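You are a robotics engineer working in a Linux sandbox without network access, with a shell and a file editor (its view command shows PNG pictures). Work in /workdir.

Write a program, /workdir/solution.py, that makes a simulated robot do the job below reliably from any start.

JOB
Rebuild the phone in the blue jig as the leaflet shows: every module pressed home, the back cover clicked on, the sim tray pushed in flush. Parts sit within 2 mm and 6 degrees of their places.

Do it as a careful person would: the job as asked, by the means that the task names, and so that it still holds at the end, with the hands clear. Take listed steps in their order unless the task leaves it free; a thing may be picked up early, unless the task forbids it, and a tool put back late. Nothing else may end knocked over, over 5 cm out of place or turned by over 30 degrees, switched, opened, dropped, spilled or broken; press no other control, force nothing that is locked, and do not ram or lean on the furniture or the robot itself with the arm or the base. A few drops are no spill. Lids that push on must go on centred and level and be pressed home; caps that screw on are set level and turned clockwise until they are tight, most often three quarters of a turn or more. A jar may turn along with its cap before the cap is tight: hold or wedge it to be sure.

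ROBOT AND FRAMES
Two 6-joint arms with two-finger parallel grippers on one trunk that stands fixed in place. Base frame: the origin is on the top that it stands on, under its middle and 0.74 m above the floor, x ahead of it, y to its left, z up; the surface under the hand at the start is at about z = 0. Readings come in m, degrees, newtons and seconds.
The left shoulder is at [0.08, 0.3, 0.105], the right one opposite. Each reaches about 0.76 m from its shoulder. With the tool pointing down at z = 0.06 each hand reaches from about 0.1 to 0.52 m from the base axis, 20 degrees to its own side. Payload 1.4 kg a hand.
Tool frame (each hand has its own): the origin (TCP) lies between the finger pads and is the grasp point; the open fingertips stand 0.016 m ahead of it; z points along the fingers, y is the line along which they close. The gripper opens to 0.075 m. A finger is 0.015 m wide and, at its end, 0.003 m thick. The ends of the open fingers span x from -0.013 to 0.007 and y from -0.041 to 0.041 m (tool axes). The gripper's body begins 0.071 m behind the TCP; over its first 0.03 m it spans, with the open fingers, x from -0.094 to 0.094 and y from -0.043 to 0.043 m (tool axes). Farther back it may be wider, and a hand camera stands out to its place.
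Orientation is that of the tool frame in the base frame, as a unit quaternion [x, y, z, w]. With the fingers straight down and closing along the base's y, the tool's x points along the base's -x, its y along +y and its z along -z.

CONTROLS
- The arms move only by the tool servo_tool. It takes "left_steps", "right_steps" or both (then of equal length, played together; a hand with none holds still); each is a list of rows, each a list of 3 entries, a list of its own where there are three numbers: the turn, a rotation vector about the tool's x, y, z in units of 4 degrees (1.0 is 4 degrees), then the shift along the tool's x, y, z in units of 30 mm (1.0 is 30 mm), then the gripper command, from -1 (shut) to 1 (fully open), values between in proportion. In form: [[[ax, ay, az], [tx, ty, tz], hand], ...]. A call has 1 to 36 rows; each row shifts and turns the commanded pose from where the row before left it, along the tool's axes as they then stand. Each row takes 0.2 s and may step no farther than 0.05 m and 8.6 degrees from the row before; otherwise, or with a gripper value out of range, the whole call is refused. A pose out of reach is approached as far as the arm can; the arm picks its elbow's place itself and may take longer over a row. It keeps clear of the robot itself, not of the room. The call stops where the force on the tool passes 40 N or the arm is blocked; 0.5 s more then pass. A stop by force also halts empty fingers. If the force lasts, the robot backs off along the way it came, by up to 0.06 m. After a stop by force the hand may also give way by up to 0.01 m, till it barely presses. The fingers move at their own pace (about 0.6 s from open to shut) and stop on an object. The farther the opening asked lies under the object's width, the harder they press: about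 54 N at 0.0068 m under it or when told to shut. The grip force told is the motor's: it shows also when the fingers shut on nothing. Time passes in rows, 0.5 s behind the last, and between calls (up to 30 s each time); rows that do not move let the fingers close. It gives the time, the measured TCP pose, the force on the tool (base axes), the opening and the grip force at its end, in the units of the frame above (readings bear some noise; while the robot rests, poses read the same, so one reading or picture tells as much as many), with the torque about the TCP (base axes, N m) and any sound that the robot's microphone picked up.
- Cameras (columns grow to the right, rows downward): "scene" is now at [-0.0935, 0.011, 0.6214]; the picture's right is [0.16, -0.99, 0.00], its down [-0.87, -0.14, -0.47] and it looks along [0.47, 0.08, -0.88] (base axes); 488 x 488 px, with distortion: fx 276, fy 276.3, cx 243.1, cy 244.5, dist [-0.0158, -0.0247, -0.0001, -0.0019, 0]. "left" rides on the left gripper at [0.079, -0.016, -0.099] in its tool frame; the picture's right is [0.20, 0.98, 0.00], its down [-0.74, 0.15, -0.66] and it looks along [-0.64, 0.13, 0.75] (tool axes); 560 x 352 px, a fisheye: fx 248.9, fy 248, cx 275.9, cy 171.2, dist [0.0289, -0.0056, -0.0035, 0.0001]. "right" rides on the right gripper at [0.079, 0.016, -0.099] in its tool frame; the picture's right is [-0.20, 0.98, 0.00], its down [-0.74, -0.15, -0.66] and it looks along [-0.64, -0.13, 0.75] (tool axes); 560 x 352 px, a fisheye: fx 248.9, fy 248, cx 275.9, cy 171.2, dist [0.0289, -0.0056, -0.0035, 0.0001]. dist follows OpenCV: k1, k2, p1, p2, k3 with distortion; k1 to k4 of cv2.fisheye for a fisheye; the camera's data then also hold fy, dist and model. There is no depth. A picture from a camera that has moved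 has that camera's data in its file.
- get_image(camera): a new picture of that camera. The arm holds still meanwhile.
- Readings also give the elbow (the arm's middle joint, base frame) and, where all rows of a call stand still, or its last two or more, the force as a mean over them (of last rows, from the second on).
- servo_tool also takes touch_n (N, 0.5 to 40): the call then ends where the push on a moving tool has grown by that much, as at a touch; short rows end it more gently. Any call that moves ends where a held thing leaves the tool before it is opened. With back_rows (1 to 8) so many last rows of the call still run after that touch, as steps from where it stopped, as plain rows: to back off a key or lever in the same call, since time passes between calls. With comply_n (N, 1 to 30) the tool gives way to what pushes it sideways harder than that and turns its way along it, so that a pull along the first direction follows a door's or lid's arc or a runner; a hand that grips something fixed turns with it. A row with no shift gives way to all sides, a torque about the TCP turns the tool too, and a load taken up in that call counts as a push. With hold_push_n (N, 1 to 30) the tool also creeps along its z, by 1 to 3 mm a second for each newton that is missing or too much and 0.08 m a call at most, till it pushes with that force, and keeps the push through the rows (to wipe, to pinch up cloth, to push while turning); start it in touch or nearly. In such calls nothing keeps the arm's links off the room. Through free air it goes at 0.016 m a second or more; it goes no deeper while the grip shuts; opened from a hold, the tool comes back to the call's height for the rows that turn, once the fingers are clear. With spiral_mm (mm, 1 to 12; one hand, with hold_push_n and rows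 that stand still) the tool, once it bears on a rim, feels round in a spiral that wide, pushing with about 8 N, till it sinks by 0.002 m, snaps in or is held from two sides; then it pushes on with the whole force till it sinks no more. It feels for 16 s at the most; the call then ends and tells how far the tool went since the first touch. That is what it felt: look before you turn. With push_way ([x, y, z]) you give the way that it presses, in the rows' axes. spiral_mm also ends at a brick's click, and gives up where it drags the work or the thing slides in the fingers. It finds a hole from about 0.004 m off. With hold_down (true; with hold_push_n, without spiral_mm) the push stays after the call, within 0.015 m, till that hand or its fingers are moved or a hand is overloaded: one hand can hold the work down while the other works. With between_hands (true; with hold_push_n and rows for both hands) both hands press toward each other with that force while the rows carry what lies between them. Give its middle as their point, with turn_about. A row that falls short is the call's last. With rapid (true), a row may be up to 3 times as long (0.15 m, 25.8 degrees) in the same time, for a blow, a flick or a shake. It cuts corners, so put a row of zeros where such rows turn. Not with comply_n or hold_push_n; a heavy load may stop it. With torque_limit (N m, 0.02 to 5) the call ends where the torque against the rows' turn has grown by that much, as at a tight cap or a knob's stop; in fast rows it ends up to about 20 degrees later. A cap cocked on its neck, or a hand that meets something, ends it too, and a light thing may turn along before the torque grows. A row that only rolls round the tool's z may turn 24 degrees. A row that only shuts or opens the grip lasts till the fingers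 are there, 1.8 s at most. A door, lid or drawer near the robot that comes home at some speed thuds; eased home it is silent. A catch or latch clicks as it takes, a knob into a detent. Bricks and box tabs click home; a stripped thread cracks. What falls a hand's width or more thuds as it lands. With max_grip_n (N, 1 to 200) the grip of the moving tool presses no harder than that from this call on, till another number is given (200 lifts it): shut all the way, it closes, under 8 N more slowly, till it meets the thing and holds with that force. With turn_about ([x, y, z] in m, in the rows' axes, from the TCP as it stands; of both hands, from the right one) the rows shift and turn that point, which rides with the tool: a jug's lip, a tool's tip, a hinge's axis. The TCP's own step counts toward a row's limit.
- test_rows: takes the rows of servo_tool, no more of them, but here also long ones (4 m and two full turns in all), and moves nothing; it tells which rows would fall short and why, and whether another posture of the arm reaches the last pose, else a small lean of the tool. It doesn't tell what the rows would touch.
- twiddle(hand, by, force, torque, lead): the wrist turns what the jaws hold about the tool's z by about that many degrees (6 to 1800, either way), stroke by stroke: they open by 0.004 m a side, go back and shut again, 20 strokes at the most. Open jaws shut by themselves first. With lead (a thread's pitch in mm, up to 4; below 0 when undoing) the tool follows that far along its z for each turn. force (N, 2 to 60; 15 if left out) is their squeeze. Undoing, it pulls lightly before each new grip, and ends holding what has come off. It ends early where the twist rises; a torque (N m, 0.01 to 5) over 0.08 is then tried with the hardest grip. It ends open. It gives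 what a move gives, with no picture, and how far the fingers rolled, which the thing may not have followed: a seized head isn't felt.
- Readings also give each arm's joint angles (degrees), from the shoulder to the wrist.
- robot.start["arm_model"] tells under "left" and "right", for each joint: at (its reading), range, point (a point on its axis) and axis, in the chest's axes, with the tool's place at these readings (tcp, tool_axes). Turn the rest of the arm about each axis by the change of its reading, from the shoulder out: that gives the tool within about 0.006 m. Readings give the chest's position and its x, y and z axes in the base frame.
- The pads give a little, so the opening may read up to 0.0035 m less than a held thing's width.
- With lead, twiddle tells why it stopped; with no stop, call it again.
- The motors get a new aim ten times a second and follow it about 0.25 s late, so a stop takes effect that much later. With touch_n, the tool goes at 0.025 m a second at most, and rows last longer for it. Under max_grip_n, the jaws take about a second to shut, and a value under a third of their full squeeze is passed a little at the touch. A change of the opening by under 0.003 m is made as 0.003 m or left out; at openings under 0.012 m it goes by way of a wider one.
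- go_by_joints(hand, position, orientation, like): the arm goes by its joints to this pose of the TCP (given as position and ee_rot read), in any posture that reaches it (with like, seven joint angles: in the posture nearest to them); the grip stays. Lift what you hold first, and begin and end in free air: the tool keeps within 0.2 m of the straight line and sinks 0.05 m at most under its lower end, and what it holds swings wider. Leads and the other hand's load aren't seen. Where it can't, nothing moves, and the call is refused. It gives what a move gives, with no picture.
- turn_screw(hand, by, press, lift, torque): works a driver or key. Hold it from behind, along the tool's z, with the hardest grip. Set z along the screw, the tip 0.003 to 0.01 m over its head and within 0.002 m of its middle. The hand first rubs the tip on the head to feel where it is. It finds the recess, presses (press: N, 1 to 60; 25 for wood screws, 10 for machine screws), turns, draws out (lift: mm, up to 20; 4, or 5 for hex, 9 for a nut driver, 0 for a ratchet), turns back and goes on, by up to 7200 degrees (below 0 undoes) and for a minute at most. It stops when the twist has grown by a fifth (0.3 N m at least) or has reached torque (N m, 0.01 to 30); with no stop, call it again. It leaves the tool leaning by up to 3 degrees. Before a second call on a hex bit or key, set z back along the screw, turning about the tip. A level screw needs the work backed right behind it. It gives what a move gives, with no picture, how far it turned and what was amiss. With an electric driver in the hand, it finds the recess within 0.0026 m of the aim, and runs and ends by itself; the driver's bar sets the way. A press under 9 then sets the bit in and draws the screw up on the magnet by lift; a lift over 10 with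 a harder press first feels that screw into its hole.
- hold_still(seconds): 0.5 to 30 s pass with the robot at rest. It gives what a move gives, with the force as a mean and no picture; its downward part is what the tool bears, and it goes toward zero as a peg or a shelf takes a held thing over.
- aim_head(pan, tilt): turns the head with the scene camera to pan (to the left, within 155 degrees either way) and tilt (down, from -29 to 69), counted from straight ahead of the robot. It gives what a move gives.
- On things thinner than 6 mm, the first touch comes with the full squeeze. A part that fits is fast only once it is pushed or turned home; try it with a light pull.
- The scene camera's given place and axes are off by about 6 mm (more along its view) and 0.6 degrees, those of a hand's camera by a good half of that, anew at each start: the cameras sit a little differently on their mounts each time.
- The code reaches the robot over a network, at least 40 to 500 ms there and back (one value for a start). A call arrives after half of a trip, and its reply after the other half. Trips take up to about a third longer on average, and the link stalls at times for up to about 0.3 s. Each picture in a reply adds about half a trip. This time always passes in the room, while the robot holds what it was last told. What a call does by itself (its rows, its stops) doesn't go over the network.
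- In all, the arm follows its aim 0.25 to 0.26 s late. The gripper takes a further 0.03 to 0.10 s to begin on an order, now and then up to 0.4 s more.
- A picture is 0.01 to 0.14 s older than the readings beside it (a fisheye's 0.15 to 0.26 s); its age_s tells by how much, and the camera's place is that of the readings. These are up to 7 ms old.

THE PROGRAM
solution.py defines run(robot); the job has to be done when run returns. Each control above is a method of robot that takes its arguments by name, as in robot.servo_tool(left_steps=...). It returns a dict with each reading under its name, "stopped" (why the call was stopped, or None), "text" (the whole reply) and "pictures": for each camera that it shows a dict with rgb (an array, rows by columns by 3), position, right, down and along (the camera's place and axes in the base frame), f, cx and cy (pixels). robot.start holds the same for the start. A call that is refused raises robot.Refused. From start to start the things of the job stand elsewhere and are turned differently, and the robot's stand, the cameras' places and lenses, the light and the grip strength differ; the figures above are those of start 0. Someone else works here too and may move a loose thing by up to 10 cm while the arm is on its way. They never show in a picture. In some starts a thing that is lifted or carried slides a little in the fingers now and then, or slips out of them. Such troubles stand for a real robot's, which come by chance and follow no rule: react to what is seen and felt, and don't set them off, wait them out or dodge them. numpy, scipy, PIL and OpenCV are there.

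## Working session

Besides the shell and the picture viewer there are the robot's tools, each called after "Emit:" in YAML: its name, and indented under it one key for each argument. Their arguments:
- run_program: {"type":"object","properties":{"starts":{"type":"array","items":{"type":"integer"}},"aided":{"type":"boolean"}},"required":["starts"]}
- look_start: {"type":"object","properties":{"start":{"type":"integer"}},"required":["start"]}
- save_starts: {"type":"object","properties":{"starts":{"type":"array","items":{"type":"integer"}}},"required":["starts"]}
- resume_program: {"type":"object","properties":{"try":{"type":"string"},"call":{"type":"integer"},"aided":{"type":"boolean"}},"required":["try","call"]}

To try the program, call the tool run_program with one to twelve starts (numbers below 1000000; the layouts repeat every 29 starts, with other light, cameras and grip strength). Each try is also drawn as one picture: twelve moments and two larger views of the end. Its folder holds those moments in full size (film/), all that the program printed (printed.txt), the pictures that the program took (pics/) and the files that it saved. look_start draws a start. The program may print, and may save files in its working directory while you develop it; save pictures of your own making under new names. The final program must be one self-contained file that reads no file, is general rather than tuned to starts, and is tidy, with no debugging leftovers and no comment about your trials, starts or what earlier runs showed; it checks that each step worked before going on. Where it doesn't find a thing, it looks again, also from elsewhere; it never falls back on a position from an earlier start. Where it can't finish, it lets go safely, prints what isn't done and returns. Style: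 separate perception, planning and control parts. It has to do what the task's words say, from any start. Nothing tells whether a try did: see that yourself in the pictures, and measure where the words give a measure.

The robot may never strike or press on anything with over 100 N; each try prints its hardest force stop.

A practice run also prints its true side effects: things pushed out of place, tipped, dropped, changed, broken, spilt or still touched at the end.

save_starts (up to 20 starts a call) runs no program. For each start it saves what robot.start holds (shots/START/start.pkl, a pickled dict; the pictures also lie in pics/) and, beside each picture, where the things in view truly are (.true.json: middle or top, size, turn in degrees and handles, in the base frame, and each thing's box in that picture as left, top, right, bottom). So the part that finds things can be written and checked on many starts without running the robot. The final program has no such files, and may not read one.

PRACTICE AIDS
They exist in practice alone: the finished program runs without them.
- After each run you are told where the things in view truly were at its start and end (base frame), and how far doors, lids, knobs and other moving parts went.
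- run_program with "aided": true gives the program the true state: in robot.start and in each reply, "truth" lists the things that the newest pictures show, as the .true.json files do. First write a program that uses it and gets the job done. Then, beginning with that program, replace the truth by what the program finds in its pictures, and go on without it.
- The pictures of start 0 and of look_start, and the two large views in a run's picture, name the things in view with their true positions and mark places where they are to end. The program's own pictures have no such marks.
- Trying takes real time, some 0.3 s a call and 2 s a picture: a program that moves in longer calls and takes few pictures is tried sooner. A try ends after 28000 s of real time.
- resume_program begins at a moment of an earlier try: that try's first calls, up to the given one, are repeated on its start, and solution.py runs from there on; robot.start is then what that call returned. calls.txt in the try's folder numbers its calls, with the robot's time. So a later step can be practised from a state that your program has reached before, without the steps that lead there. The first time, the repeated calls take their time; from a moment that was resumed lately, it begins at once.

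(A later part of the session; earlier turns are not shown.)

```bash
cd /workdir; cat src/i_job.py; cat dev/mock.py
```

```text
# ----------------------------------------------------------------------------
# Control: the steps of the job.
# ----------------------------------------------------------------------------

LYING = (1.5, 1.5, 0.02, 0.05, 0.05, 4)
HELD = (1.5, 0.1, 0.3, 0.2, 3, 0.3)
LANDED = (1.5, 1.5, 0.5, 3, 3, 5)
SLIDING = (3, 0.3, 0.1, 0.3, 1, 1)
PROUD = 1.2
GRIP_FORCE = 15


class Job:
    def __init__(self, robot):
        self.robot = robot
        start = robot.start
        self.estimate = Estimate({side: Chain(start["arm_model"][side], start["chest position"]) for side in ("left", "right")})
        self.scene = Scene(robot, self.estimate)
        self.hands = {side: Hand(robot, side, self.estimate) for side in self.estimate.chains}
        self.busy = list(self.hands)

    def survey(self):
        for name in [*FIXTURES, BACK_COVER.name]:
            self.scene.find_from_afar(self.robot.start["pictures"]["scene"], name)
        for hand in self.hands.values():
            self.scene.calibrate(hand, self.robot.start["pictures"][hand.side]["rgb"].astype(np.float32))

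    def seat(self, part):
        return self.estimate.place("jig") @ flat_pose(*part.seat)

    def take_turn(self, side=None):
        """Clear the other hand, or both, out of the way."""
        for other in self.busy:
            if other != side:
                hand = self.hands[other]
                self.travel(hand, hand_pose((230, np.sign(hand.chain.points[0, 1]) * 350, 110), 0))
        self.busy = [side] if side else []
        return self.hands.get(side)

    def travel(self, hand, goal, opening=None):
        """Up, over and down to a goal."""
        route = [at_height(tip, TRAVEL_HEIGHT) for tip in (hand.tip, goal) if tip[2, 3] < TRAVEL_HEIGHT - 3]
        if hand.move(*route, goal, opening=opening):
            raise Trouble(f"the {hand.side} hand was stopped on its way")

    def look(self, hand, fixture, part=None, freedom=None):
        sighting = self.scene.look(hand, fixture, part, freedom)
        if not sighting.fixture:
            raise Trouble(f"the {fixture} is not where it was")
        return sighting.part

    def align(self, hand, goal, look, tolerance, tries=4):
        """Move and look in turns until the hand is at a goal, which the looks may shift."""
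        for _ in range(tries):
            hand.settle(goal(), np.multiply(tolerance, 0.8), pace=6)
            look()
            if np.less(hand.miss(goal()), tolerance).all():
                return True
        return False

    def reachable(self, side, tips):
        """Whether a hand can come down to all of these poses, with some room to spare."""
        hand, route = self.take_turn(side), []
        for tip in tips:
            inward = hand.chain.points[0] - tip[:3, 3]
            low = pose((*(6 * inward[:2] / np.linalg.norm(inward[:2])), -3)) @ tip
            route += [at_height(tip, TRAVEL_HEIGHT), low, at_height(tip, TRAVEL_HEIGHT)]
        return hand.can_reach(*route)

    def choose(self, part, places):
        for grasp in grasps(self.estimate, part, places)[:14]:
            if self.reachable(grasp.side, [place @ grasp.pose for place in places]):
                return grasp
        return None

    def pick(self, part, grasp):
        hand, where = self.take_turn(grasp.side), self.scene.parts[part]
        fixture = where.holder

        def goal():
            return self.scene.place_of(part) @ grasp.pose

        def look():
            seen = self.look(hand, fixture, part, LYING)
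            if seen is None:
                raise Trouble("it is not where it was")
            where.pose = seen

        self.travel(hand, at_height(goal(), TRAVEL_HEIGHT), min(grasp.width + 8 + 0.1 * grasp.width, WIDEST))
        look()
        hand.move(raised(goal(), part.size[2] - grasp.pose[2, 3] + 6))
        look()
        self.align(hand, goal, look, (0.9, 0.6))
        hand.grip(0, GRIP_FORCE, 4)
        if abs(hand.opening - grasp.width + 0.7) > 1.5:
            raise Trouble("the fingers missed it")
        self.scene.look(hand, fixture, part, LYING)
        off = twist_of(inverse(grasp.pose) @ inverse(self.scene.place_of(part)) @ hand.tip) * (1, 0, 1, 0, 1, 0)
        log("held off", off)
        self.scene.parts[part] = Whereabouts(hand.side, inverse(grasp.pose @ pose(off[:3], off[3:])))
        hand.move(raised(hand.tip, 12), pace=6)
        return hand

    def watch_load(self, hand, part):
        """Look at the jig, and see that the part is still in the fingers as it was."""
        where = self.scene.parts[part]
        freedom = abs(np.kron(np.eye(2), where.pose[:3, :3].T)) @ HELD
        seen = self.look(hand, "jig", part, freedom)
        if hand.opening < 2:
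            raise Trouble("it slipped out")
        if seen is not None:
            log("drift", (seen - where.pose)[:3, 3], turn_of(seen @ inverse(where.pose)))

    def place(self, hand, part, grasp):
        where = self.scene.parts[part]

        def goal(height):
            return raised(self.seat(part), height) @ inverse(where.pose)

        def look():
            self.watch_load(hand, part)

        self.travel(hand, at_height(goal(0), TRAVEL_HEIGHT - 5))
        look()
        room = headroom(self.scene.solids_of("jig"), flat_pose(*part.seat) @ inverse(where.pose), grasp.width, grasp.width + LETTING_GO)
        drop = max(PROUD * part.snaps, room)
        hover = max(drop + 2.5, 32.5 - part.seat[2])
        log("drop", drop, "hover", hover)
        hand.move(goal(hover + 3))
        for attempt in range(5):
            self.align(hand, lambda: goal(hover), look, (0.55, 1.2), 2)
            hand.move(goal(drop - 1), pace=2, free=False)
            for _ in range(2):
                if hand.tip[2, 3] > goal(drop + 0.7)[2, 3]:
                    hand.move(goal(drop - 1), pace=2, free=False)
            look()
            log("landed", hand.tip[:3, 3] - goal(drop)[:3, 3])
            if hand.miss(goal(drop))[0] < 0.6 + 0.1 * attempt and hand.tip[2, 3] < goal(drop + 0.9 + 0.4 * attempt)[2, 3]:
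                break
        hand.grip(grasp.width + LETTING_GO)
        self.scene.parts[part] = Whereabouts("jig", raised(flat_pose(*part.seat), PROUD * part.snaps))
        hand.move(raised(hand.tip, 12), pace=6)
        self.look(hand, "jig", part, LANDED)

    def set_down(self, hand, part, place):
        """Lay a held part on the table."""
        goal = place @ inverse(self.scene.parts[part].pose)
        self.travel(hand, raised(goal, 8))
        hand.move(raised(goal, -2), pace=2, free=False)
        self.estimate.put(part.name, hand.tip @ self.scene.parts[part].pose)
        self.scene.parts[part] = Whereabouts(part.name, np.eye(4))
        hand.grip(min(hand.opening + 10, WIDEST))
        hand.move(raised(hand.tip, 20), pace=8)

    def lean(self, hand, direction, forces):
        """Push with rising forces until a snap is heard, then ease off."""
        base = hand.angles + hand.slack
        for force in forces:
            command = base + hand.leaning(np.multiply(direction, force))
            hand._play(list(np.linspace(hand.angles + hand.slack, command, 3)[1:]) + [command])
            snapped = "snap" in (hand.reply.get("heard") or "")
            if snapped or hand.reply["stopped"]:
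                break
        if not hand.reply["stopped"]:
            hand._play(list(np.linspace(hand.angles + hand.slack, base, 5)[1:]) + [base])
        log("lean", force, snapped)
        return snapped

    def press(self, hand, part, grasp):
        def goal(height):
            return self.seat(part) @ pose((0, 0, part.top + height - grasp.pose[2, 3])) @ leaning(grasp) @ grasp.pose

        def leaning(grasp):
            return pose((0, 0, 0.4 * TIP_LENGTH * abs(grasp.pose[2, 0])))

        hand.move(goal(8), opening=0)
        if hand.opening > 2:
            hand.grip(0)
        self.align(hand, lambda: goal(4.5), lambda: self.look(hand, "jig"), (0.9, 1.5))
        hand.move(goal(-2), pace=3, free=False)
        log("touch", (hand.tip - goal(0))[:3, 3])
        snapped = self.lean(hand, (0, 0, -1), (9, 15, 21, 27, 33) if part.snaps else (10, 20))
        log("after", (hand.tip - goal(0))[:3, 3])
        hand.move(raised(hand.tip, 15), pace=8)
        hand.grip(grasp.width + 8)
        self.scene.parts[part] = Whereabouts("jig", flat_pose(*part.seat))
        self.look(hand, "jig", part, LANDED)
        if part.snaps and not snapped:
            raise Trouble("it did not snap in")

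    def insert(self, hand, part, grasp):
        """Put the tray's inner end into its slot. It is aimed high, since a blocked tip slides down."""
        where = self.scene.parts[part]

        def goal(out, height):
            return self.seat(part) @ pose((-part.size[0] - out, 0, height)) @ inverse(where.pose)

        def look():
            self.watch_load(hand, part)

        self.travel(hand, goal(14, 2))
        look()
        for height in (0.8, 1.8, 0.2, 2.5):
            self.align(hand, lambda: goal(5, height), look, (0.5, 0.6))
            for out in (2, -1, -4, -7):
                hand.move(goal(out, height), pace=2, free=False)
                log("insert", out, (hand.tip - goal(out, 0))[:3, 3])
            if np.less(hand.miss(goal(-7, 0)), (2.5, 2.2)).all():
                break
        else:
            raise Trouble("it does not go into its slot")
        hand.move(goal(-12, 0), pace=2, free=False)
        self.scene.parts[part] = Whereabouts("jig", raised(flat_pose(*part.seat), 0) @ pose((12 - part.size[0], 0, 0)))
        hand.grip(grasp.width + LETTING_GO)
        hand.move(self.seat(part) @ pose((-24, 0, 0)) @ inverse(self.seat(part)) @ hand.tip, pace=6)
        self.look(hand, "jig", part, SLIDING)

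    def push_flush(self, part):
        ways = [(side, tip) for tip in pushing_poses(flat_pose(*part.seat)) for side in sorted(self.hands, key=lambda side: side not in self.busy)]
        for side, tip in ways:
            def goal(out):
                return self.estimate.place("jig") @ pose((-out, 0, 0)) @ tip
            if strain(self.estimate, side, [[goal(26), goal(0)]])[0] < np.inf and self.reachable(side, [goal(26)]):
                break
        else:
            raise Trouble("no hand can push it")
        hand = self.hands[side]
        if hand.miss(goal(26))[0] < 30:
            hand.move(goal(26), opening=0)
        else:
            self.travel(hand, goal(26), 0)
        self.align(hand, lambda: goal(23), lambda: self.look(hand, "jig"), (1, 1))
        for out in (17, 11, 5, -2):
            hand.move(goal(out), pace=2, free=False)
        self.lean(hand, self.estimate.place("jig")[:3, 0], (5, 10))
        log("pushed", (hand.tip - goal(0))[:3, 3])
        hand.move(goal(15), pace=6)
        hand.grip(45)
        self.scene.parts[part] = Whereabouts("jig", flat_pose(*part.seat))
        self.look(hand, "jig", part, SLIDING)

    def fetch(self, part):
        """Take a part so that it can be put in, by way of a stopover if the wrist cannot turn that far."""
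        for _ in range(3):
            here, seat = self.scene.place_of(part), self.seat(part)
            if part is SIM_TRAY:
                seat = seat @ pose((-part.size[0] - 10, 0, 0))
            grasp = self.choose(part, [here, seat])
            if grasp:
                return self.pick(part, grasp), grasp
            self.take_turn()
            clearance = self.scene.clearance(self.scene.overview(), part)
            for place in stopovers(self.estimate, part, here, seat, clearance)[:8]:
                grasp = self.choose(part, [place, seat]) and self.choose(part, [here, place])
                if grasp:
                    self.set_down(self.pick(part, grasp), part, place)
                    break
        raise Trouble("no hand can reach it")

    def fit_in(self, part):
        if part is BACK_COVER:
            self.take_turn()
            self.scene.find_from_afar(self.scene.overview(), part.name)
        hand, grasp = self.fetch(part)
        if part is SIM_TRAY:
            self.insert(hand, part, grasp)
            self.push_flush(part)
        else:
            self.place(hand, part, grasp)
            self.press(hand, part, grasp)
"""Crude offline stand-in for the robot: perfect arms, my own renderer, no contact. usage: mock.py START [fast]"""
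import sys, os, pickle, runpy, copy
import numpy as np
os.makedirs('/tmp/mock', exist_ok=True); os.chdir('/tmp/mock')
G = runpy.run_path('/workdir/solution.py'); G = G['run'].__globals__; globals().update({k: v for k, v in G.items() if not k.startswith('__')})
class Mock:
    class Refused(Exception): pass
    def __init__(s, n):
        s.start = st = pickle.load(open(f'/workdir/shots/{n}/start.pkl', 'rb')); lay = pickle.load(open('/workdir/dev/layouts.pkl', 'rb'))
        s.fix = {f: flat_pose(*lay[n, f][:2], 0, lay[n, f][2]) for f in FIXTURES}
        s.parts = {p: s.fix[p.rest] @ flat_pose(*p.post[:2], POST_TOP) for p in LEAFLET_ORDER if p.rest}
        c = [v for k, v in lay.items() if k[0] == n and 'cover' in k[1]][0]; s.parts[BACK_COVER] = flat_pose(c[0], c[1], 0, c[2])
        s.ch = {h: Chain(st['arm_model'][h], st['chest position']) for h in ('left', 'right')}; s.T = {}; s.C = {}; s.link = {}; s.q = {}; s.op = {}; s.held = {}; s.lens = {}; s.mount = {}; s.clock = 0
        for h in s.ch:
            T = np.eye(4); T[:3, :3] = Rotation.from_quat(st[h + '_ee_rot']).as_matrix(); T[:3, 3] = np.array(st[h + '_position']) * 1000
            s.T[h] = T; s.C[h] = T; s.q[h] = s.ch[h].solve(T); s.link[h] = s.q[h].copy(); s.op[h] = 75; s.held[h] = None; s.lens[h] = Lens(st['pictures'][h])
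            s.mount[h] = inverse(camera_pose(st['pictures'][h])) @ T @ TIP_IN_TOOL
            st['pictures'][h] = s.get_image(h)['pictures'][h]
    def reply(s, stopped=None, text=''):
        r = dict(stopped=stopped, text=text, clock=s.clock, heard='snap')
        for h in s.ch:
            q = np.zeros(7); q[s.ch[h].used] = s.q[h]
            r.update({h + '_position': s.T[h][:3, 3] / 1000, h + '_ee_rot': Rotation.from_matrix(s.T[h][:3, :3]).as_quat(), h + '_opening': s.op[h] / 1000, h + '_force': [0, 0, 0], h + '_grip_force': 0, h + '_joint angles': q})
        return r
    def servo_tool(s, **k):
        h = 'left' if 'left_steps' in k else 'right'; rows = k[h + '_steps']; assert 1 <= len(rows) <= 36; s.clock += 0.8
        for turn, shift, g in rows:
            assert np.linalg.norm(turn) * 4 <= 8.6 and np.linalg.norm(shift) * 30 <= 50, (turn, shift)
            T = s.C[h] @ pose(np.array(shift) * 30, np.array(turn) * 4); q = s.ch[h].solve(T, s.q[h]); s.clock += 0.2
            if s.ch[h].room(q) < 0: print('OUT OF REACH', h, q); s.C[h] = s.T[h]; return s.reply(text='out of reach')
            tip = T @ TIP_IN_TOOL
            if 'touch_n' in k and tip[2, 3] < 31: s.C[h] = s.T[h]; return s.reply('touch', 'heard a click')
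            s.C[h], want = T, (g + 1) * 37.5; b = np.array([.11, .3, .15, .1, .07, .08])
            s.q[h] = s.q[h].clip(q - b, q + b); s.link[h] = np.r_[np.clip(s.link[h][0], s.q[h][0] - .13, s.q[h][0] + .13), s.q[h][1:]]
            s.T[h] = s.ch[h].forward(s.q[h]); tip = s.ch[h].forward(s.link[h]) @ TIP_IN_TOOL
            if s.held[h] is None and want < s.op[h] - 1:
                for p, P in s.parts.items():
                    for axis, point, w in p.grips:
                        if np.linalg.norm(carry(inverse(P), tip[:3, 3]) - point) < 3 and want < w <= s.op[h]: s.held[h] = p, inverse(tip) @ P, w
            if s.held[h] and want > s.held[h][2]:
                p = s.held[h][0]; s.held[h] = None; rel = inverse(s.fix['jig']) @ s.parts[p]
                if np.linalg.norm(rel[:2, 3] - p.seat[:2]) < 3: s.parts[p] = s.fix['jig'] @ flat_pose(*p.seat)
            s.op[h] = s.held[h][2] if s.held[h] else want
            if s.held[h]: s.parts[s.held[h][0]] = tip @ s.held[h][1]
        return s.reply()
    def test_rows(s, **k): return dict(text='every row is in reach', stopped=None)
    def get_image(s, camera):
        if camera == 'scene': return dict(pictures=dict(scene=s.start['pictures']['scene']), text='')
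        V = s.mount[camera] @ inverse(s.ch[camera].forward(s.link[camera]) @ TIP_IN_TOOL); L = s.lens[camera]
        B = [Body(FIXTURES[f], V @ P) for f, P in s.fix.items()] + [Body(p.solids, V @ P) for p, P in s.parts.items()]
        B = [b for b in B if b.pose[2, 3] > 40] + [Body(finger_solids(s.op[camera]), s.mount[camera])]
        im = soften(Drawing(L, B, (slice(0, L.height), slice(0, L.width))).paint(), 0.7) + np.random.normal(0, 2, (L.height, L.width, 3))
        return dict(pictures={camera: dict(s.start['pictures'][camera], rgb=im.clip(0, 255).astype(np.uint8))}, text='')
G['run'](Mock(int(sys.argv[1])))
```

View /workdir/start0/pics/000_scene.png

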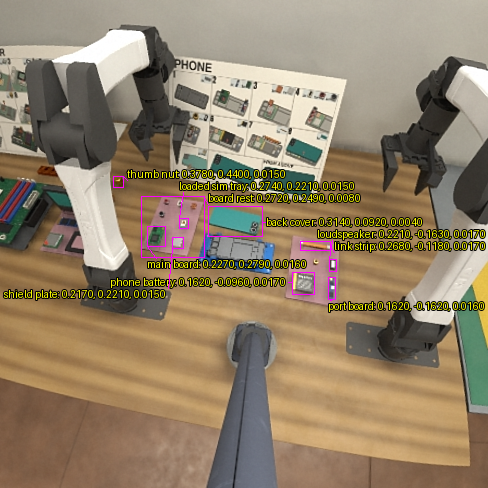

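```bash
cd /workdir; ls runs; ls runs/022_start2 | head -20; cat dev/show.sh; dev/show.sh 022_start2 "place +small" "fit_in" 170
```

```text
002_start1
003_start1
004_start1
005_start17
006_start1
007_start1
008_start1
009_start2
010_start2
011_start2
012_start2
013_start1
014_start1
015_start1
016_start1
017_start1
018_start1
019_start1
020_start1
021_start1
022_start2
022_start5
022_start8
022_start9
L001.png
L002.png
L003.png
L004.png
L005.png
L006.png
L007.png
L008.png
L009.png
L011.png
L012.png
L013.png
L014.png
L015.png
L016.png
L017.png
L018.png
L019.png
L020.png
L022.png
#!/bin/bash
# show.sh RUN from to [width]
awk -v a="$2" -v b="$3" '!f&&$0~a{f=1;print;next} f&&$0~b{exit} f' /workdir/runs/$1/log.txt | sed -E 's/array//g; s/ +/ /g' | cut -c1-${4:-200}
== @208 place small camera left yaw 0 pitch 0 cost 0.0 wall 366
 #209 servo left rows 10 t=242.5 F=[1.7, -1.3, 1.0] op=11.2 gf=16.4 
 #210 picture 59 left
L59 jig m0.91 s1.9 jump [-0. -0.2 0.2] tip [ 3.4 54.4 46.5] | m0.84 e0.81 px321 rel [ 1.3 -0.8 19.5 0.5 1. 0.1] TRUE [320. 74. 48.] 0 tilt 0
drift [ 0.28 0.01 -0.06] [-0.02 0.81 0.05]
drop 2.799943454137413 hover 7.399999999999999
 #211 servo left rows 2 t=244.3 F=[1.5, -0.3, -0.5] op=11.2 gf=15.9 
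 #212 servo left rows 2 t=245.4 F=[0.0, -0.1, 0.4] op=11.2 gf=16.4 
 #213 servo left rows 2 t=246.5 F=[-0.6, 0.2, 0.9] op=11.2 gf=16.2 
 #214 picture 60 left
L60 jig m0.92 s0.8 jump [-0.2 0.1 0.2] tip [ 1.3 55. 34.4] | m0.85 e0.56 px315 rel [-0.9 -0.1 7.3 0.2 2.7 -0.1] TRUE [318. 75. 36.] -1 tilt 0
drift [ 0.52 -0. -0.09] [-0. 2.54 0. ]
 #215 servo left rows 4 t=248.8 F=[-0.5, 0.3, 1.0] op=11.2 gf=16.1 
 #216 picture 61 left
L61 jig m0.92 s0.5 jump [-0. 0. 0.1] tip [ 2. 54.6 30.5] | m0.71 e0.54 px261 rel [ 0.4 -0.5 3.3 0.1 -1.4 -0.1] TRUE [319. 75. 32.] -1 tilt 0
drift [-0.22 0. -0.01] [-0. -1.52 0.01]
landed [ 0.24 -0.51 0.44]
 #217 servo left rows 1 t=250.9 F=[-1.0, 0.7, -0.1] op=13.8 gf=0.1 NOTE ['heard: pop']
 #218 servo left rows 4 t=252.4 F=[0.4, 0.5, -0.5] op=15.1 gf=0.1 NOTE ['heard: snap']
 #219 picture 62 left
L62 jig m0.84 s16.9 jump [-0.3 -0.2 -2.4] tip [ 3.2 53.3 38.3] | m0.86 e0.70 px492 rel [ 0.2 -0.1 1.5 0.5 -2.2 -1.1] TRUE [321. 75. 32.] -1 tilt 5
== @219 press small camera left yaw 0 pitch 0 cost 0.0 wall 391
 #220 servo left rows 2 t=254.4 F=[3.4, -2.1, -0.1] op=0.0 gf=39.7 
 #221 servo left rows 2 t=255.5 F=[-4.9, 4.2, -1.6] op=0.0 gf=39.9 
 #222 servo left rows 2 t=256.6 F=[-1.1, 0.8, -1.1] op=0.0 gf=40.4 
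 #223 servo left rows 2 t=257.7 F=[0.9, -1.4, -0.4] op=0.0 gf=40.4 
 #224 picture 63 left
L63 jig m0.85 s6.7 jump [ 0.2 0.6 -0.7] tip [ 3. 55.8 37.1]
 #225 servo left rows 2 t=259.6 F=[2.3, -1.2, -0.5] op=0.0 gf=40.5 
 #226 servo left rows 2 t=260.8 F=[-4.6, 3.3, -1.4] op=0.0 gf=40.0 
 #227 picture 64 left
L64 jig m0.83 s2.2 jump [-0.4 -0.1 -0.3] tip [ 1.4 55.4 36.3]
 #228 servo left rows 3 t=262.8 F=[-0.3, -0.4, 2.7] op=0.0 gf=40.4 
touch [ 0.21 -0.27 0.23]
 #229 servo left rows 3 t=264.1 F=[4.5, -2.3, 11.4] op=0.0 gf=40.3 
 #230 servo left rows 3 t=265.4 F=[-1.2, 2.1, 15.3] op=0.0 gf=39.5 NOTE ['heard: snap']
 #231 servo left rows 5 t=267.1 F=[0.8, -0.1, 1.7] op=0.0 gf=39.8 
lean 15 True
after [-0.06 -0.31 -0.59]
 #232 servo left rows 3 t=268.4 F=[0.6, -0.3, -0.9] op=0.0 gf=39.9 
 #233 servo left rows 1 t=269.3 F=[0.6, 0.9, 0.2] op=20.0 gf=0.1 
 #234 picture 65 left
L65 jig m0.85 s2.4 jump [ 0.4 0.1 -0.1] tip [ 2.7 53.4 46.5] | m0.93 e0.72 px540 rel [ 0.1 -0.2 0.2 -0.4 0.6 -2.2] TRUE [321. 75. 31.] -1 tilt 5
RESULT small camera (([321., 75., 31.]), -1.0, 5, ([26., 35.])) (([318., 20., 28.]), -1.0, 5, ([22., 34.]))
```

```bash
cd /workdir; grep -h -E "RESULT|TROUBLE|pop" runs/022_start2/log.txt | sed -E 's/array//g; s/ +/ /g' | cut -c1-170; echo; grep -h -E "RESULT|TROUBLE|pop" runs/022_start9/log.txt | sed -E 's/array//g; s/ +/ /g' | cut -c1-170; echo; dev/show.sh 022_start9 "place +small" "press" 170; tail -30 runs/022_start2/log.txt | cut -c1-170
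```

```text
RESULT port board (([318., -37., 27.]), 0.0, 0, ([25., 30.])) (([318., 20., 26.]), 0.0, 0, ([22., 30.]))
RESULT main board (([318., 49., 29.]), 0.0, 0, ([28., 31.])) (([318., 20., 26.]), 0.0, 0, ([22., 30.]))
RESULT radio shield (([333., 57., 31.]), 0.0, 0, ([29., 32.])) (([318., 20., 26.]), 0.0, 0, ([22., 30.]))
RESULT shield plate (([308., 49., 31.]), 0.0, 0, ([29., 32.])) (([318., 20., 26.]), 0.0, 0, ([22., 30.]))
RESULT earpiece (([301., 75., 28.]), 1.0, 0, ([25., 31.])) (([318., 20., 26.]), 0.0, 0, ([22., 30.]))
 #217 servo left rows 1 t=250.9 F=[-1.0, 0.7, -0.1] op=13.8 gf=0.1 NOTE ['heard: pop']
RESULT small camera (([321., 75., 31.]), -1.0, 5, ([26., 35.])) (([318., 20., 28.]), -1.0, 5, ([22., 34.]))
RESULT large camera (([337., 74., 32.]), 0.0, 5, ([28., 36.])) (([318., 20., 28.]), 0.0, 5, ([22., 34.]))
RESULT vibration motor (([324., -24., 28.]), -7.0, 0, ([25., 31.])) (([318., 20., 26.]), 0.0, 0, ([22., 30.]))
RESULT loudspeaker (([304., -24., 28.]), 0.0, 0, ([25., 31.])) (([318., 20., 26.]), 0.0, 0, ([22., 30.]))
RESULT battery (([312., 7., 28.]), 0.0, 0, ([25., 31.])) (([318., 20., 26.]), 0.0, 0, ([22., 30.]))
RESULT link strip (([340., 2., 30.]), 0.0, 0, ([27., 32.])) (([318., 20., 26.]), 0.0, 0, ([22., 30.]))

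RESULT port board (([318., 13., 27.]), 0.0, 0, ([25., 30.])) (([318., 70., 26.]), 0.0, 0, ([22., 30.]))
RESULT main board (([318., 99., 29.]), 0.0, 0, ([28., 31.])) (([318., 70., 26.]), 0.0, 0, ([22., 30.]))
RESULT radio shield (([333., 107., 31.]), 0.0, 0, ([29., 32.])) (([318., 70., 26.]), 0.0, 0, ([22., 30.]))
RESULT shield plate (([308., 99., 31.]), 0.0, 0, ([29., 32.])) (([318., 70., 26.]), 0.0, 0, ([22., 30.]))
RESULT earpiece (([301., 125., 28.]), 0.0, 0, ([25., 31.])) (([318., 70., 26.]), 0.0, 0, ([22., 30.]))
 #220 servo left rows 1 t=291.1 F=[-0.7, 1.2, -1.1] op=14.0 gf=0.0 NOTE ['heard: pop']
RESULT small camera (([320., 125., 28.]), 0.0, 0, ([25., 32.])) (([318., 70., 26.]), 0.0, 0, ([22., 30.]))
RESULT large camera (([336., 124., 28.]), 0.0, 0, ([25., 32.])) (([318., 70., 26.]), 0.0, 0, ([22., 30.]))
RESULT vibration motor (([324., 27., 28.]), 6.0, 0, ([25., 31.])) (([318., 70., 26.]), 0.0, 0, ([22., 30.]))
RESULT loudspeaker (([304., 26., 28.]), 0.0, 0, ([25., 31.])) (([318., 70., 26.]), 0.0, 0, ([22., 30.]))
RESULT battery (([312., 57., 28.]), 0.0, 0, ([25., 31.])) (([318., 70., 26.]), 0.0, 0, ([22., 30.]))
RESULT link strip (([340., 52., 30.]), 0.0, 0, ([27., 32.])) (([318., 70., 26.]), 0.0, 0, ([22., 30.]))
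RESULT back cover (([318., 70., 31.]), 0.0, 0, ([28., 35.])) (([318., 70., 26.]), 0.0, 0, ([22., 30.]))
RESULT sim tray (([304., 99., 25.]), 0.0, 0, ([25., 26.])) (([318., 70., 26.]), 0.0, 0, ([22., 30.]))

== @207 place small camera left yaw 0 pitch 0 cost 0.0 wall 372
 #208 servo left rows 10 t=276.3 F=[-0.1, -0.5, -0.6] op=11.0 gf=18.3 
 #209 picture 58 left
L58 jig m0.90 s2.8 jump [-0.5 -0.5 0.4] tip [-1.6 54.2 48.9] | m0.83 e0.82 px333 rel [-2.7 -0.9 20.7 0.2 0. -0.2] TRUE [316. 124. 51.] 0 tilt 1
drift [-0.74 0.07 -0.21] [ 0.05 -0.23 0.01]
drop 1.4634480392629676 hover 7.399999999999999
 #210 servo left rows 2 t=278.5 F=[-1.2, 0.8, 0.5] op=11.0 gf=17.9 
 #211 servo left rows 2 t=279.7 F=[0.0, -0.8, 0.4] op=11.0 gf=18.1 
 #212 servo left rows 2 t=281.0 F=[1.1, -0.3, 1.0] op=11.0 gf=17.4 
 #213 servo left rows 2 t=282.2 F=[0.5, -1.0, 0.9] op=11.0 gf=17.8 
 #214 picture 59 left
L59 jig m0.90 s2.0 jump [ 0.8 0.9 -0.3] tip [ 2.9 56.1 35.7] | m0.89 e0.82 px330 rel [1.8 1.1 7.3 0. 0.7 0.4] TRUE [320. 126. 37.] 0 tilt 1
drift [-0.6 0.06 -0.23] [0.04 0.7 0.02]
 #215 servo left rows 2 t=284.4 F=[0.9, -0.1, 0.1] op=11.0 gf=17.9 
 #216 servo left rows 2 t=285.7 F=[-0.5, 1.4, 0.4] op=11.0 gf=17.8 
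 #217 picture 60 left
L60 jig m0.90 s1.4 jump [-0.3 -0.1 0.3] tip [ 1.4 54.8 36.5] | m0.89 e0.70 px331 rel [ 0.1 -0.3 8.2 -0.2 1.7 0.1] TRUE [319. 125. 38.] 0 tilt 0
drift [-0.45 0.06 -0.23] [0.04 1.67 0.02]
 #218 servo left rows 5 t=288.6 F=[0.9, -0.8, 0.9] op=11.0 gf=18.1 
 #219 picture 61 left
L61 jig m0.90 s1.8 jump [-0.1 -0.1 -0.2] tip [ 2.3 55.1 29.3] | m0.84 e0.61 px268 rel [ 1.5 0. 0.8 -0.1 -1.2 0.1] TRUE [320. 125. 31.] 0 tilt 1
drift [-0.84 0.07 -0.23] [ 0.04 -1.19 0.02]
landed [ 0.59 -0.03 -0.77]
 #220 servo left rows 1 t=291.1 F=[-0.7, 1.2, -1.1] op=14.0 gf=0.0 NOTE ['heard: pop']
 #221 servo left rows 4 t=292.7 F=[-0.3, -1.0, -1.1] op=14.4 gf=0.1 
 #222 picture 62 left
L62 jig m0.63 s6.2 jump [ 0. 0.5 -1.2] tip [ 3.2 53.9 39.9] | m0.59 e0.08 px502 rel [-0.9 0.3 0.9 -1.8 2. -4.4] TRUE [321. 124. 40.] 0 tilt 5
   #462 test every row is in reach
== @462 pick back cover right yaw -90 pitch 10 cost 12.9 wall 835
   #463 servo right rows 14  t=537.9 F=[-2.7, -0.9, -0.3] op=74.1 gf=0.0 
   #464 picture 132 right
L132 bac m0.84 s2.9 jump [-0.4 -0.1 -0.9] tip [ 5.9  0.8 51. ] TRUE [440. -28.   4.] 149 tilt 0
   #465 servo right rows 3  t=540.0 F=[2.4, 2.1, 1.0] op=74.1 gf=0.1 
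   #466 picture 133 right
L133 bac m0.90 s2.2 jump [ 0.1  0.  -0.1] tip [-0.2 -1.4 12.8] TRUE [440. -28.   4.] 149 tilt 0
   #467 servo right rows 3  t=541.9 F=[0.8, 0.8, 2.7] op=74.1 gf=0.1 
   #468 servo right rows 2  t=543.0 F=[-0.9, -1.3, -0.6] op=74.1 gf=0.1 
   #469 servo right rows 2  t=544.1 F=[-1.1, -1.2, 0.0] op=74.1 gf=0.0 
   #470 picture 134 right
L134 bac m0.91 s2.8 jump [ 0.4 -0.  -0.7] tip [-0.7  0.   2.6] TRUE [440. -28.   4.] 149 tilt 0
   #471 servo right rows 2  t=545.7 F=[-1.1, -1.2, 0.3] op=74.1 gf=0.1 
   #472 picture 135 right
L135 bac m0.91 s1.5 jump [-0.1 -0.   0. ] tip [-0.2 -0.6  3.2] TRUE [440. -28.   4.] 149 tilt 0
   #473 servo right rows 4 {'max_grip_n': 15} t=547.8 F=[-3.2, -1.7, 1.1] op=59.3 gf=13.2 
   #474 picture 136 right
L136 bac m0.91 s2.1 jump [ 0.4 -0.4  0.1] tip [-0.1 -0.7  4.4] TRUE [440. -28.   4.] 149 tilt 0
held off [-0.91 -0.   -0.91  0.   -0.03  0.  ]
   #475 servo right rows 3  t=549.6 F=[0.6, -1.3, -0.5] op=59.3 gf=12.6 
== @475 set_down  back cover  wall 855
   #476 servo right rows 12  t=552.7 F=[-4.6, -3.7, -0.9] op=59.3 gf=12.9 
   #477 servo right rows 6  t=554.6 F=[2.0, 0.3, 3.1] op=59.3 gf=12.8 
   #478 servo right rows 1  t=555.5 F=[1.2, 2.3, 0.0] op=69.4 gf=0.0 
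   #479 servo right rows 4  t=557.0 F=[0.1, 0.6, -0.8] op=69.4 gf=0.1 
== @479 choose back cover  wall 863
   #480 test every row is in reach
== @480 pick back cover right yaw 90 pitch 0 cost 3.5 wall 864
== @480 end
```

```bash
cd /workdir; for r in 2 5 8 9; do echo "--- $r"; grep -h -E "^(== .* place|drop|landed|lean|after|touch)" runs/022_start$r/log.txt | sed -E 's/array//g; s/ +/ /g; s/== @[0-9]+ place /\n/; s/cost.*//; s/([0-9]\.[0-9]{2})[0-9]+/\1/g' | tr '\n' '|' | sed 's/||/\n/g' | cut -c1-230; echo; done
```

```text
--- 2
|port board right yaw 0 pitch -10 |drop 6.43 hover 8.93|landed [0.25 0.12 0.16]|touch [-0.39 -0.3 0.86]|lean 27 True|after [-0.78 0.77 0.13]
main board left yaw 0 pitch 0 |drop 2.72 hover 5.22|landed [ 0.37 -0.19 0.01]|touch [ 0.79 -0.15 0.91]|lean 15 True|after [-0.16 -0.91 -0.2 ]
radio shield left yaw 0 pitch 0 |drop 1.2 hover 3.7|landed [-0.55 0.18 0.28]|touch [ 0.02 -0.48 1.53]|lean 15 True|after [-0.89 -1.57 0.54]
shield plate left yaw 0 pitch 0 |drop 1.2 hover 3.7|landed [0.03 0.06 0.96]|landed [-0.46 -0.15 0.85]|touch [-1.11 0.16 1.7 ]|lean 21 True|after [-1.73 -0.61 0.62]
earpiece left yaw 0 pitch 0 |drop 2.56 hover 7.30|landed [-0.16 0.25 0.12]|touch [0.79 0.02 0.56]|lean 20 False|after [-0.28 -0.89 0.59]
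small camera left yaw 0 pitch 0 |drop 2.79 hover 7.39|landed [ 0.24 -0.51 0.44]|touch [ 0.21 -0.27 0.23]|lean 15 True|after [-0.06 -0.31 -0.59]
large camera left yaw 0 pitch 0 |drop 2.83 hover 7.89|landed [0.65 0.07 0.17]|landed [-0.64 0.14 -0.06]|touch [ 0.35 -0.65 1.47]|lean 15 True|after [ 0.05 -0.74 0.02]
vibration motor right yaw 0 pitch 0 |drop 1.62 hover 7.0|landed [-0.84 -0.36 -0.08]|landed [-0.64 -0.66 -0.04]|landed [-0.87 -0.34 -0.29]|landed [ 0.06 0.4 -0.69]|touch [ 1.27 1.53 -0.43]|lean 20 False|after [-0.34 2.7 -0.89]
loudspeaker right yaw 0 pitch 0 |drop 1.2 hover 7.10|landed [-0.29 -0.42 -0. ]|touch [-0.42 -0.14 0.9 ]|lean 15 True|after [-1.11 0.3 -0.05]
battery right yaw 90 pitch 0 |drop 1.24 hover 7.10|landed [-0.02 0.18 0.1 ]|touch [ 0.04 -0.11 0.06]|lean 20 False|after [ 0.06 -0.78 -0.13]
link strip right yaw 90 pitch 0 |drop 3.74 hover 6.24|landed [-0.4 0.59 0.59]|landed [0.01 0.07 0.42]|touch [0.2 0.79 1.39]|lean 15 True|after [-0.33 0.65 0.9 ]|

--- 5
|port board right yaw 0 pitch 0 |drop 5.38 hover 7.88|landed [ 0.21 0.83 -0.21]|landed [ 0.26 0.4 -0.1 ]|touch [0.97 1.26 1.5 ]|lean 15 True|after [-0.39 2.28 0.31]
main board left yaw 0 pitch 0 |drop 2.24 hover 4.74|landed [ 0.06 -0.09 -0.2 ]|touch [-0.17 -0.35 0.29]|lean 15 True|after [ 0.03 -0.52 -0.91]
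radio shield left yaw 0 pitch 0 |drop 1.2 hover 3.7|landed [ 0.1 -0.35 1.02]|landed [ 0.05 -0.26 0.95]|touch [-0.72 -0.02 1.27]|lean 15 True|after [-0.99 -0.16 0.2 ]
shield plate left yaw 0 pitch 0 |drop 1.2 hover 3.7|landed [ 0.16 -0.08 0.44]|touch [-0.68 0.2 1.28]|lean 15 True|after [-0.93 0.16 0.04]
earpiece left yaw 0 pitch 0 |drop 1.86 hover 7.30|landed [-0.38 -0.33 -0.41]|touch [ 0.58 -0.63 -0.19]|lean 20 False|after [-0.38 -1.38 -0.3 ]
small camera left yaw 0 pitch 0 |drop 1.78 hover 7.39|landed [-0.19 0.2 -0.33]|touch [0.1 0.76 0.35]|lean 15 True|after [-0.6 -0.26 -0.97]
large camera left yaw 0 pitch 0 |drop 2.79 hover 7.89|landed [ 0.13 0.62 -0.72]|landed [0.77 0.27 0.29]|landed [ 0.33 -0.08 -0.63]|touch [-0.35 0.23 0.83]|lean 9 True|after [-0.36 0.34 -0.28]
vibration motor right yaw 0 pitch 0 |drop 1.07 hover 7.0|landed [ 0.13 0.01 -1.68]|touch [ 0.05 -0.28 -0.58]|lean 20 False|after [-0.59 0.21 -0.23]
loudspeaker right yaw 0 pitch 0 |drop 1.31 hover 7.10|landed [-0.38 -0.32 -0.42]|touch [0.97 0.43 0.59]|lean 15 True|after [ 0.19 0.57 -0.8 ]
battery right yaw 90 pitch 0 
link strip right yaw 90 pitch 5 |drop 1.82 hover 4.39|landed [ 0.4 -0.06 0.45]|touch [ 0.36 -0.22 1.34]|lean 15 True|after [ 0.54 -0.37 0.1 ]
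back cover left yaw -90 pitch 0 |drop 1.2 hover 4.5|landed [ 0.28 -0.48 0.92]|landed [ 0.56 -0.2 0.89]|touch [ 0.61 -0.16 0.36]|lean 27 True|after [ 0.69 0.66 -0.89]|lean 10 False|

--- 8
|port board right yaw 0 pitch 0 |drop 5.61 hover 8.11|landed [-0.32 -0.57 0.08]|landed [ 0.25 -0.19 0.15]|touch [-0.51 0.09 1.54]|lean 15 True|after [-2.02 1.13 0.23]
main board left yaw 0 pitch 0 |drop 2.68 hover 5.18|landed [ 0.24 0.16 -0.03]|touch [ 0.41 -0.34 0.73]|lean 21 True|after [-0.5 -1.1 -0.44]
radio shield left yaw 0 pitch 0 |drop 1.2 hover 3.7|landed [-0.27 0.12 0.17]|touch [-0.21 -0.59 1.25]|lean 15 True|after [-0.77 -1.39 -0.09]
shield plate left yaw 0 pitch 0 |drop 1.2 hover 3.7|landed [-0.12 0.14 0.45]|touch [ 0.51 -0.53 1.49]|lean 21 True|after [ 0.41 -0.71 0.35]
earpiece left yaw 0 pitch 0 |drop 0.61 hover 7.30|landed [ 0.18 -0.04 -0.13]|touch [ 0.13 -0.94 -0.13]|lean 20 False|after [-1.03 -1.01 -0.22]
small camera left yaw 0 pitch 0 |drop 2.53 hover 7.39|landed [-0.23 0.22 0.6 ]|touch [-0.13 0.19 1.03]|lean 15 True|after [-0.73 -0.14 0.07]
large camera left yaw 0 pitch 0 |drop 3.48 hover 7.89|landed [ 0.13 -0.56 0.14]|touch [ 0.03 -0.16 1.18]|lean 15 True|after [-0.75 -0.96 0.2 ]
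vibration motor right yaw 0 pitch 0 |drop 1.09 hover 7.0|landed [ 0.46 -0.24 -1.63]|touch [-0.36 -0.37 -0.43]|lean 20 False|after [-1.36 0.18 -0.7 ]
loudspeaker right yaw 0 pitch 0 |drop 1.32 hover 7.10|landed [-0.17 -0.02 -0.54]|touch [-0.53 -0.23 0.4 ]|lean 15 True|after [-0.1 -0.15 -0.49]
battery right yaw 90 pitch 0 |drop 1.96 hover 7.10|landed [-0.3 -0.36 -0.22]|touch [0.43 0.95 1.68]|lean 20 False|after [0.19 0.69 1.64]
link strip right yaw 90 pitch 0 |drop 3.99 hover 6.49|landed [ 0.27 -0.03 -1.22]|touch [-0.19 1.06 2.06]|lean 15 True|after [-0.09 0.26 0.24]
back cover left yaw -90 pitch 0 |drop 1.2 hover 4.5|landed [-0.45 0.22 0.3 ]|touch [0. 0.61 0.47]|lean 27 True|after [-0.17 0.45 -0.67]|lean 10 False|

--- 9
|port board right yaw 0 pitch 0 |drop 6.68 hover 9.18|landed [-0.19 -0. 0.34]|touch [ 0.02 -0.39 1.91]|lean 21 True|after [-1.99 0.68 0.75]
main board left yaw 0 pitch 0 |drop 1.62 hover 4.5|landed [-0.27 0.18 -0.04]|touch [ 0.59 -0.54 0.66]|lean 15 True|after [ 0.21 -1.5 -0.62]
radio shield left yaw 0 pitch 0 |drop 1.2 hover 3.7|landed [-0.31 -0.37 0.55]|touch [ 0.6 -0.52 1.49]|lean 9 True|after [ 0.37 -0.48 0.59]
shield plate left yaw 0 pitch 0 |drop 1.2 hover 3.7|landed [-0.25 0.13 0.06]|touch [ 1.14 -0.89 1.25]|lean 21 True|after [ 0.57 -1.54 0.12]
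earpiece left yaw 0 pitch 0 |drop 1.51 hover 7.30|landed [ 0.55 -0.13 -0.19]|touch [ 0.87 -0.74 -0.17]|lean 20 False|after [ 0.21 -1.3 -0.31]
small camera left yaw 0 pitch 0 |drop 1.46 hover 7.39|landed [ 0.59 -0.03 -0.77]|touch [-0.39 1.18 1.08]|lean 15 True|after [-0.51 1.09 -0.19]
large camera left yaw 0 pitch 0 |drop 3.17 hover 7.89|landed [ 0.5 0.3 -0.18]|touch [ 0.73 -0.43 1.03]|lean 15 True|after [ 0.51 -0.74 0.11]
vibration motor right yaw 0 pitch 5 |drop 0.69 hover 7.0|landed [ 0.25 0.34 -0.61]|touch [-0.32 0.26 0.26]|lean 20 False|after [-1.08 0.99 -0.13]
loudspeaker right yaw 0 pitch 0 |drop 2.22 hover 7.10|landed [-0.18 -0.27 0.41]|touch [ 0.13 -0.28 1.08]|lean 15 True|after [-1.14 0.3 -0.08]
battery right yaw 90 pitch 5 |drop 1.69 hover 7.10|landed [0.02 0.06 0.76]|touch [-0.21 -1.04 0.26]|lean 20 False|after [0.35 2.27 0.6 ]
link strip right yaw 90 pitch 10 |drop 3.98 hover 6.48|landed [-0.53 -0.22 0.25]|touch [ 0.05 -0.45 1.29]|lean 15 True|after [-0.47 -0.69 0.29]
back cover left yaw -90 pitch 0 |drop 1.2 hover 4.5|landed [0.04 0.07 0.62]|touch [-0.31 0.51 0.67]|lean 27 True|after [-0.9 0.38 -0.7 ]|lean 10 False|
```

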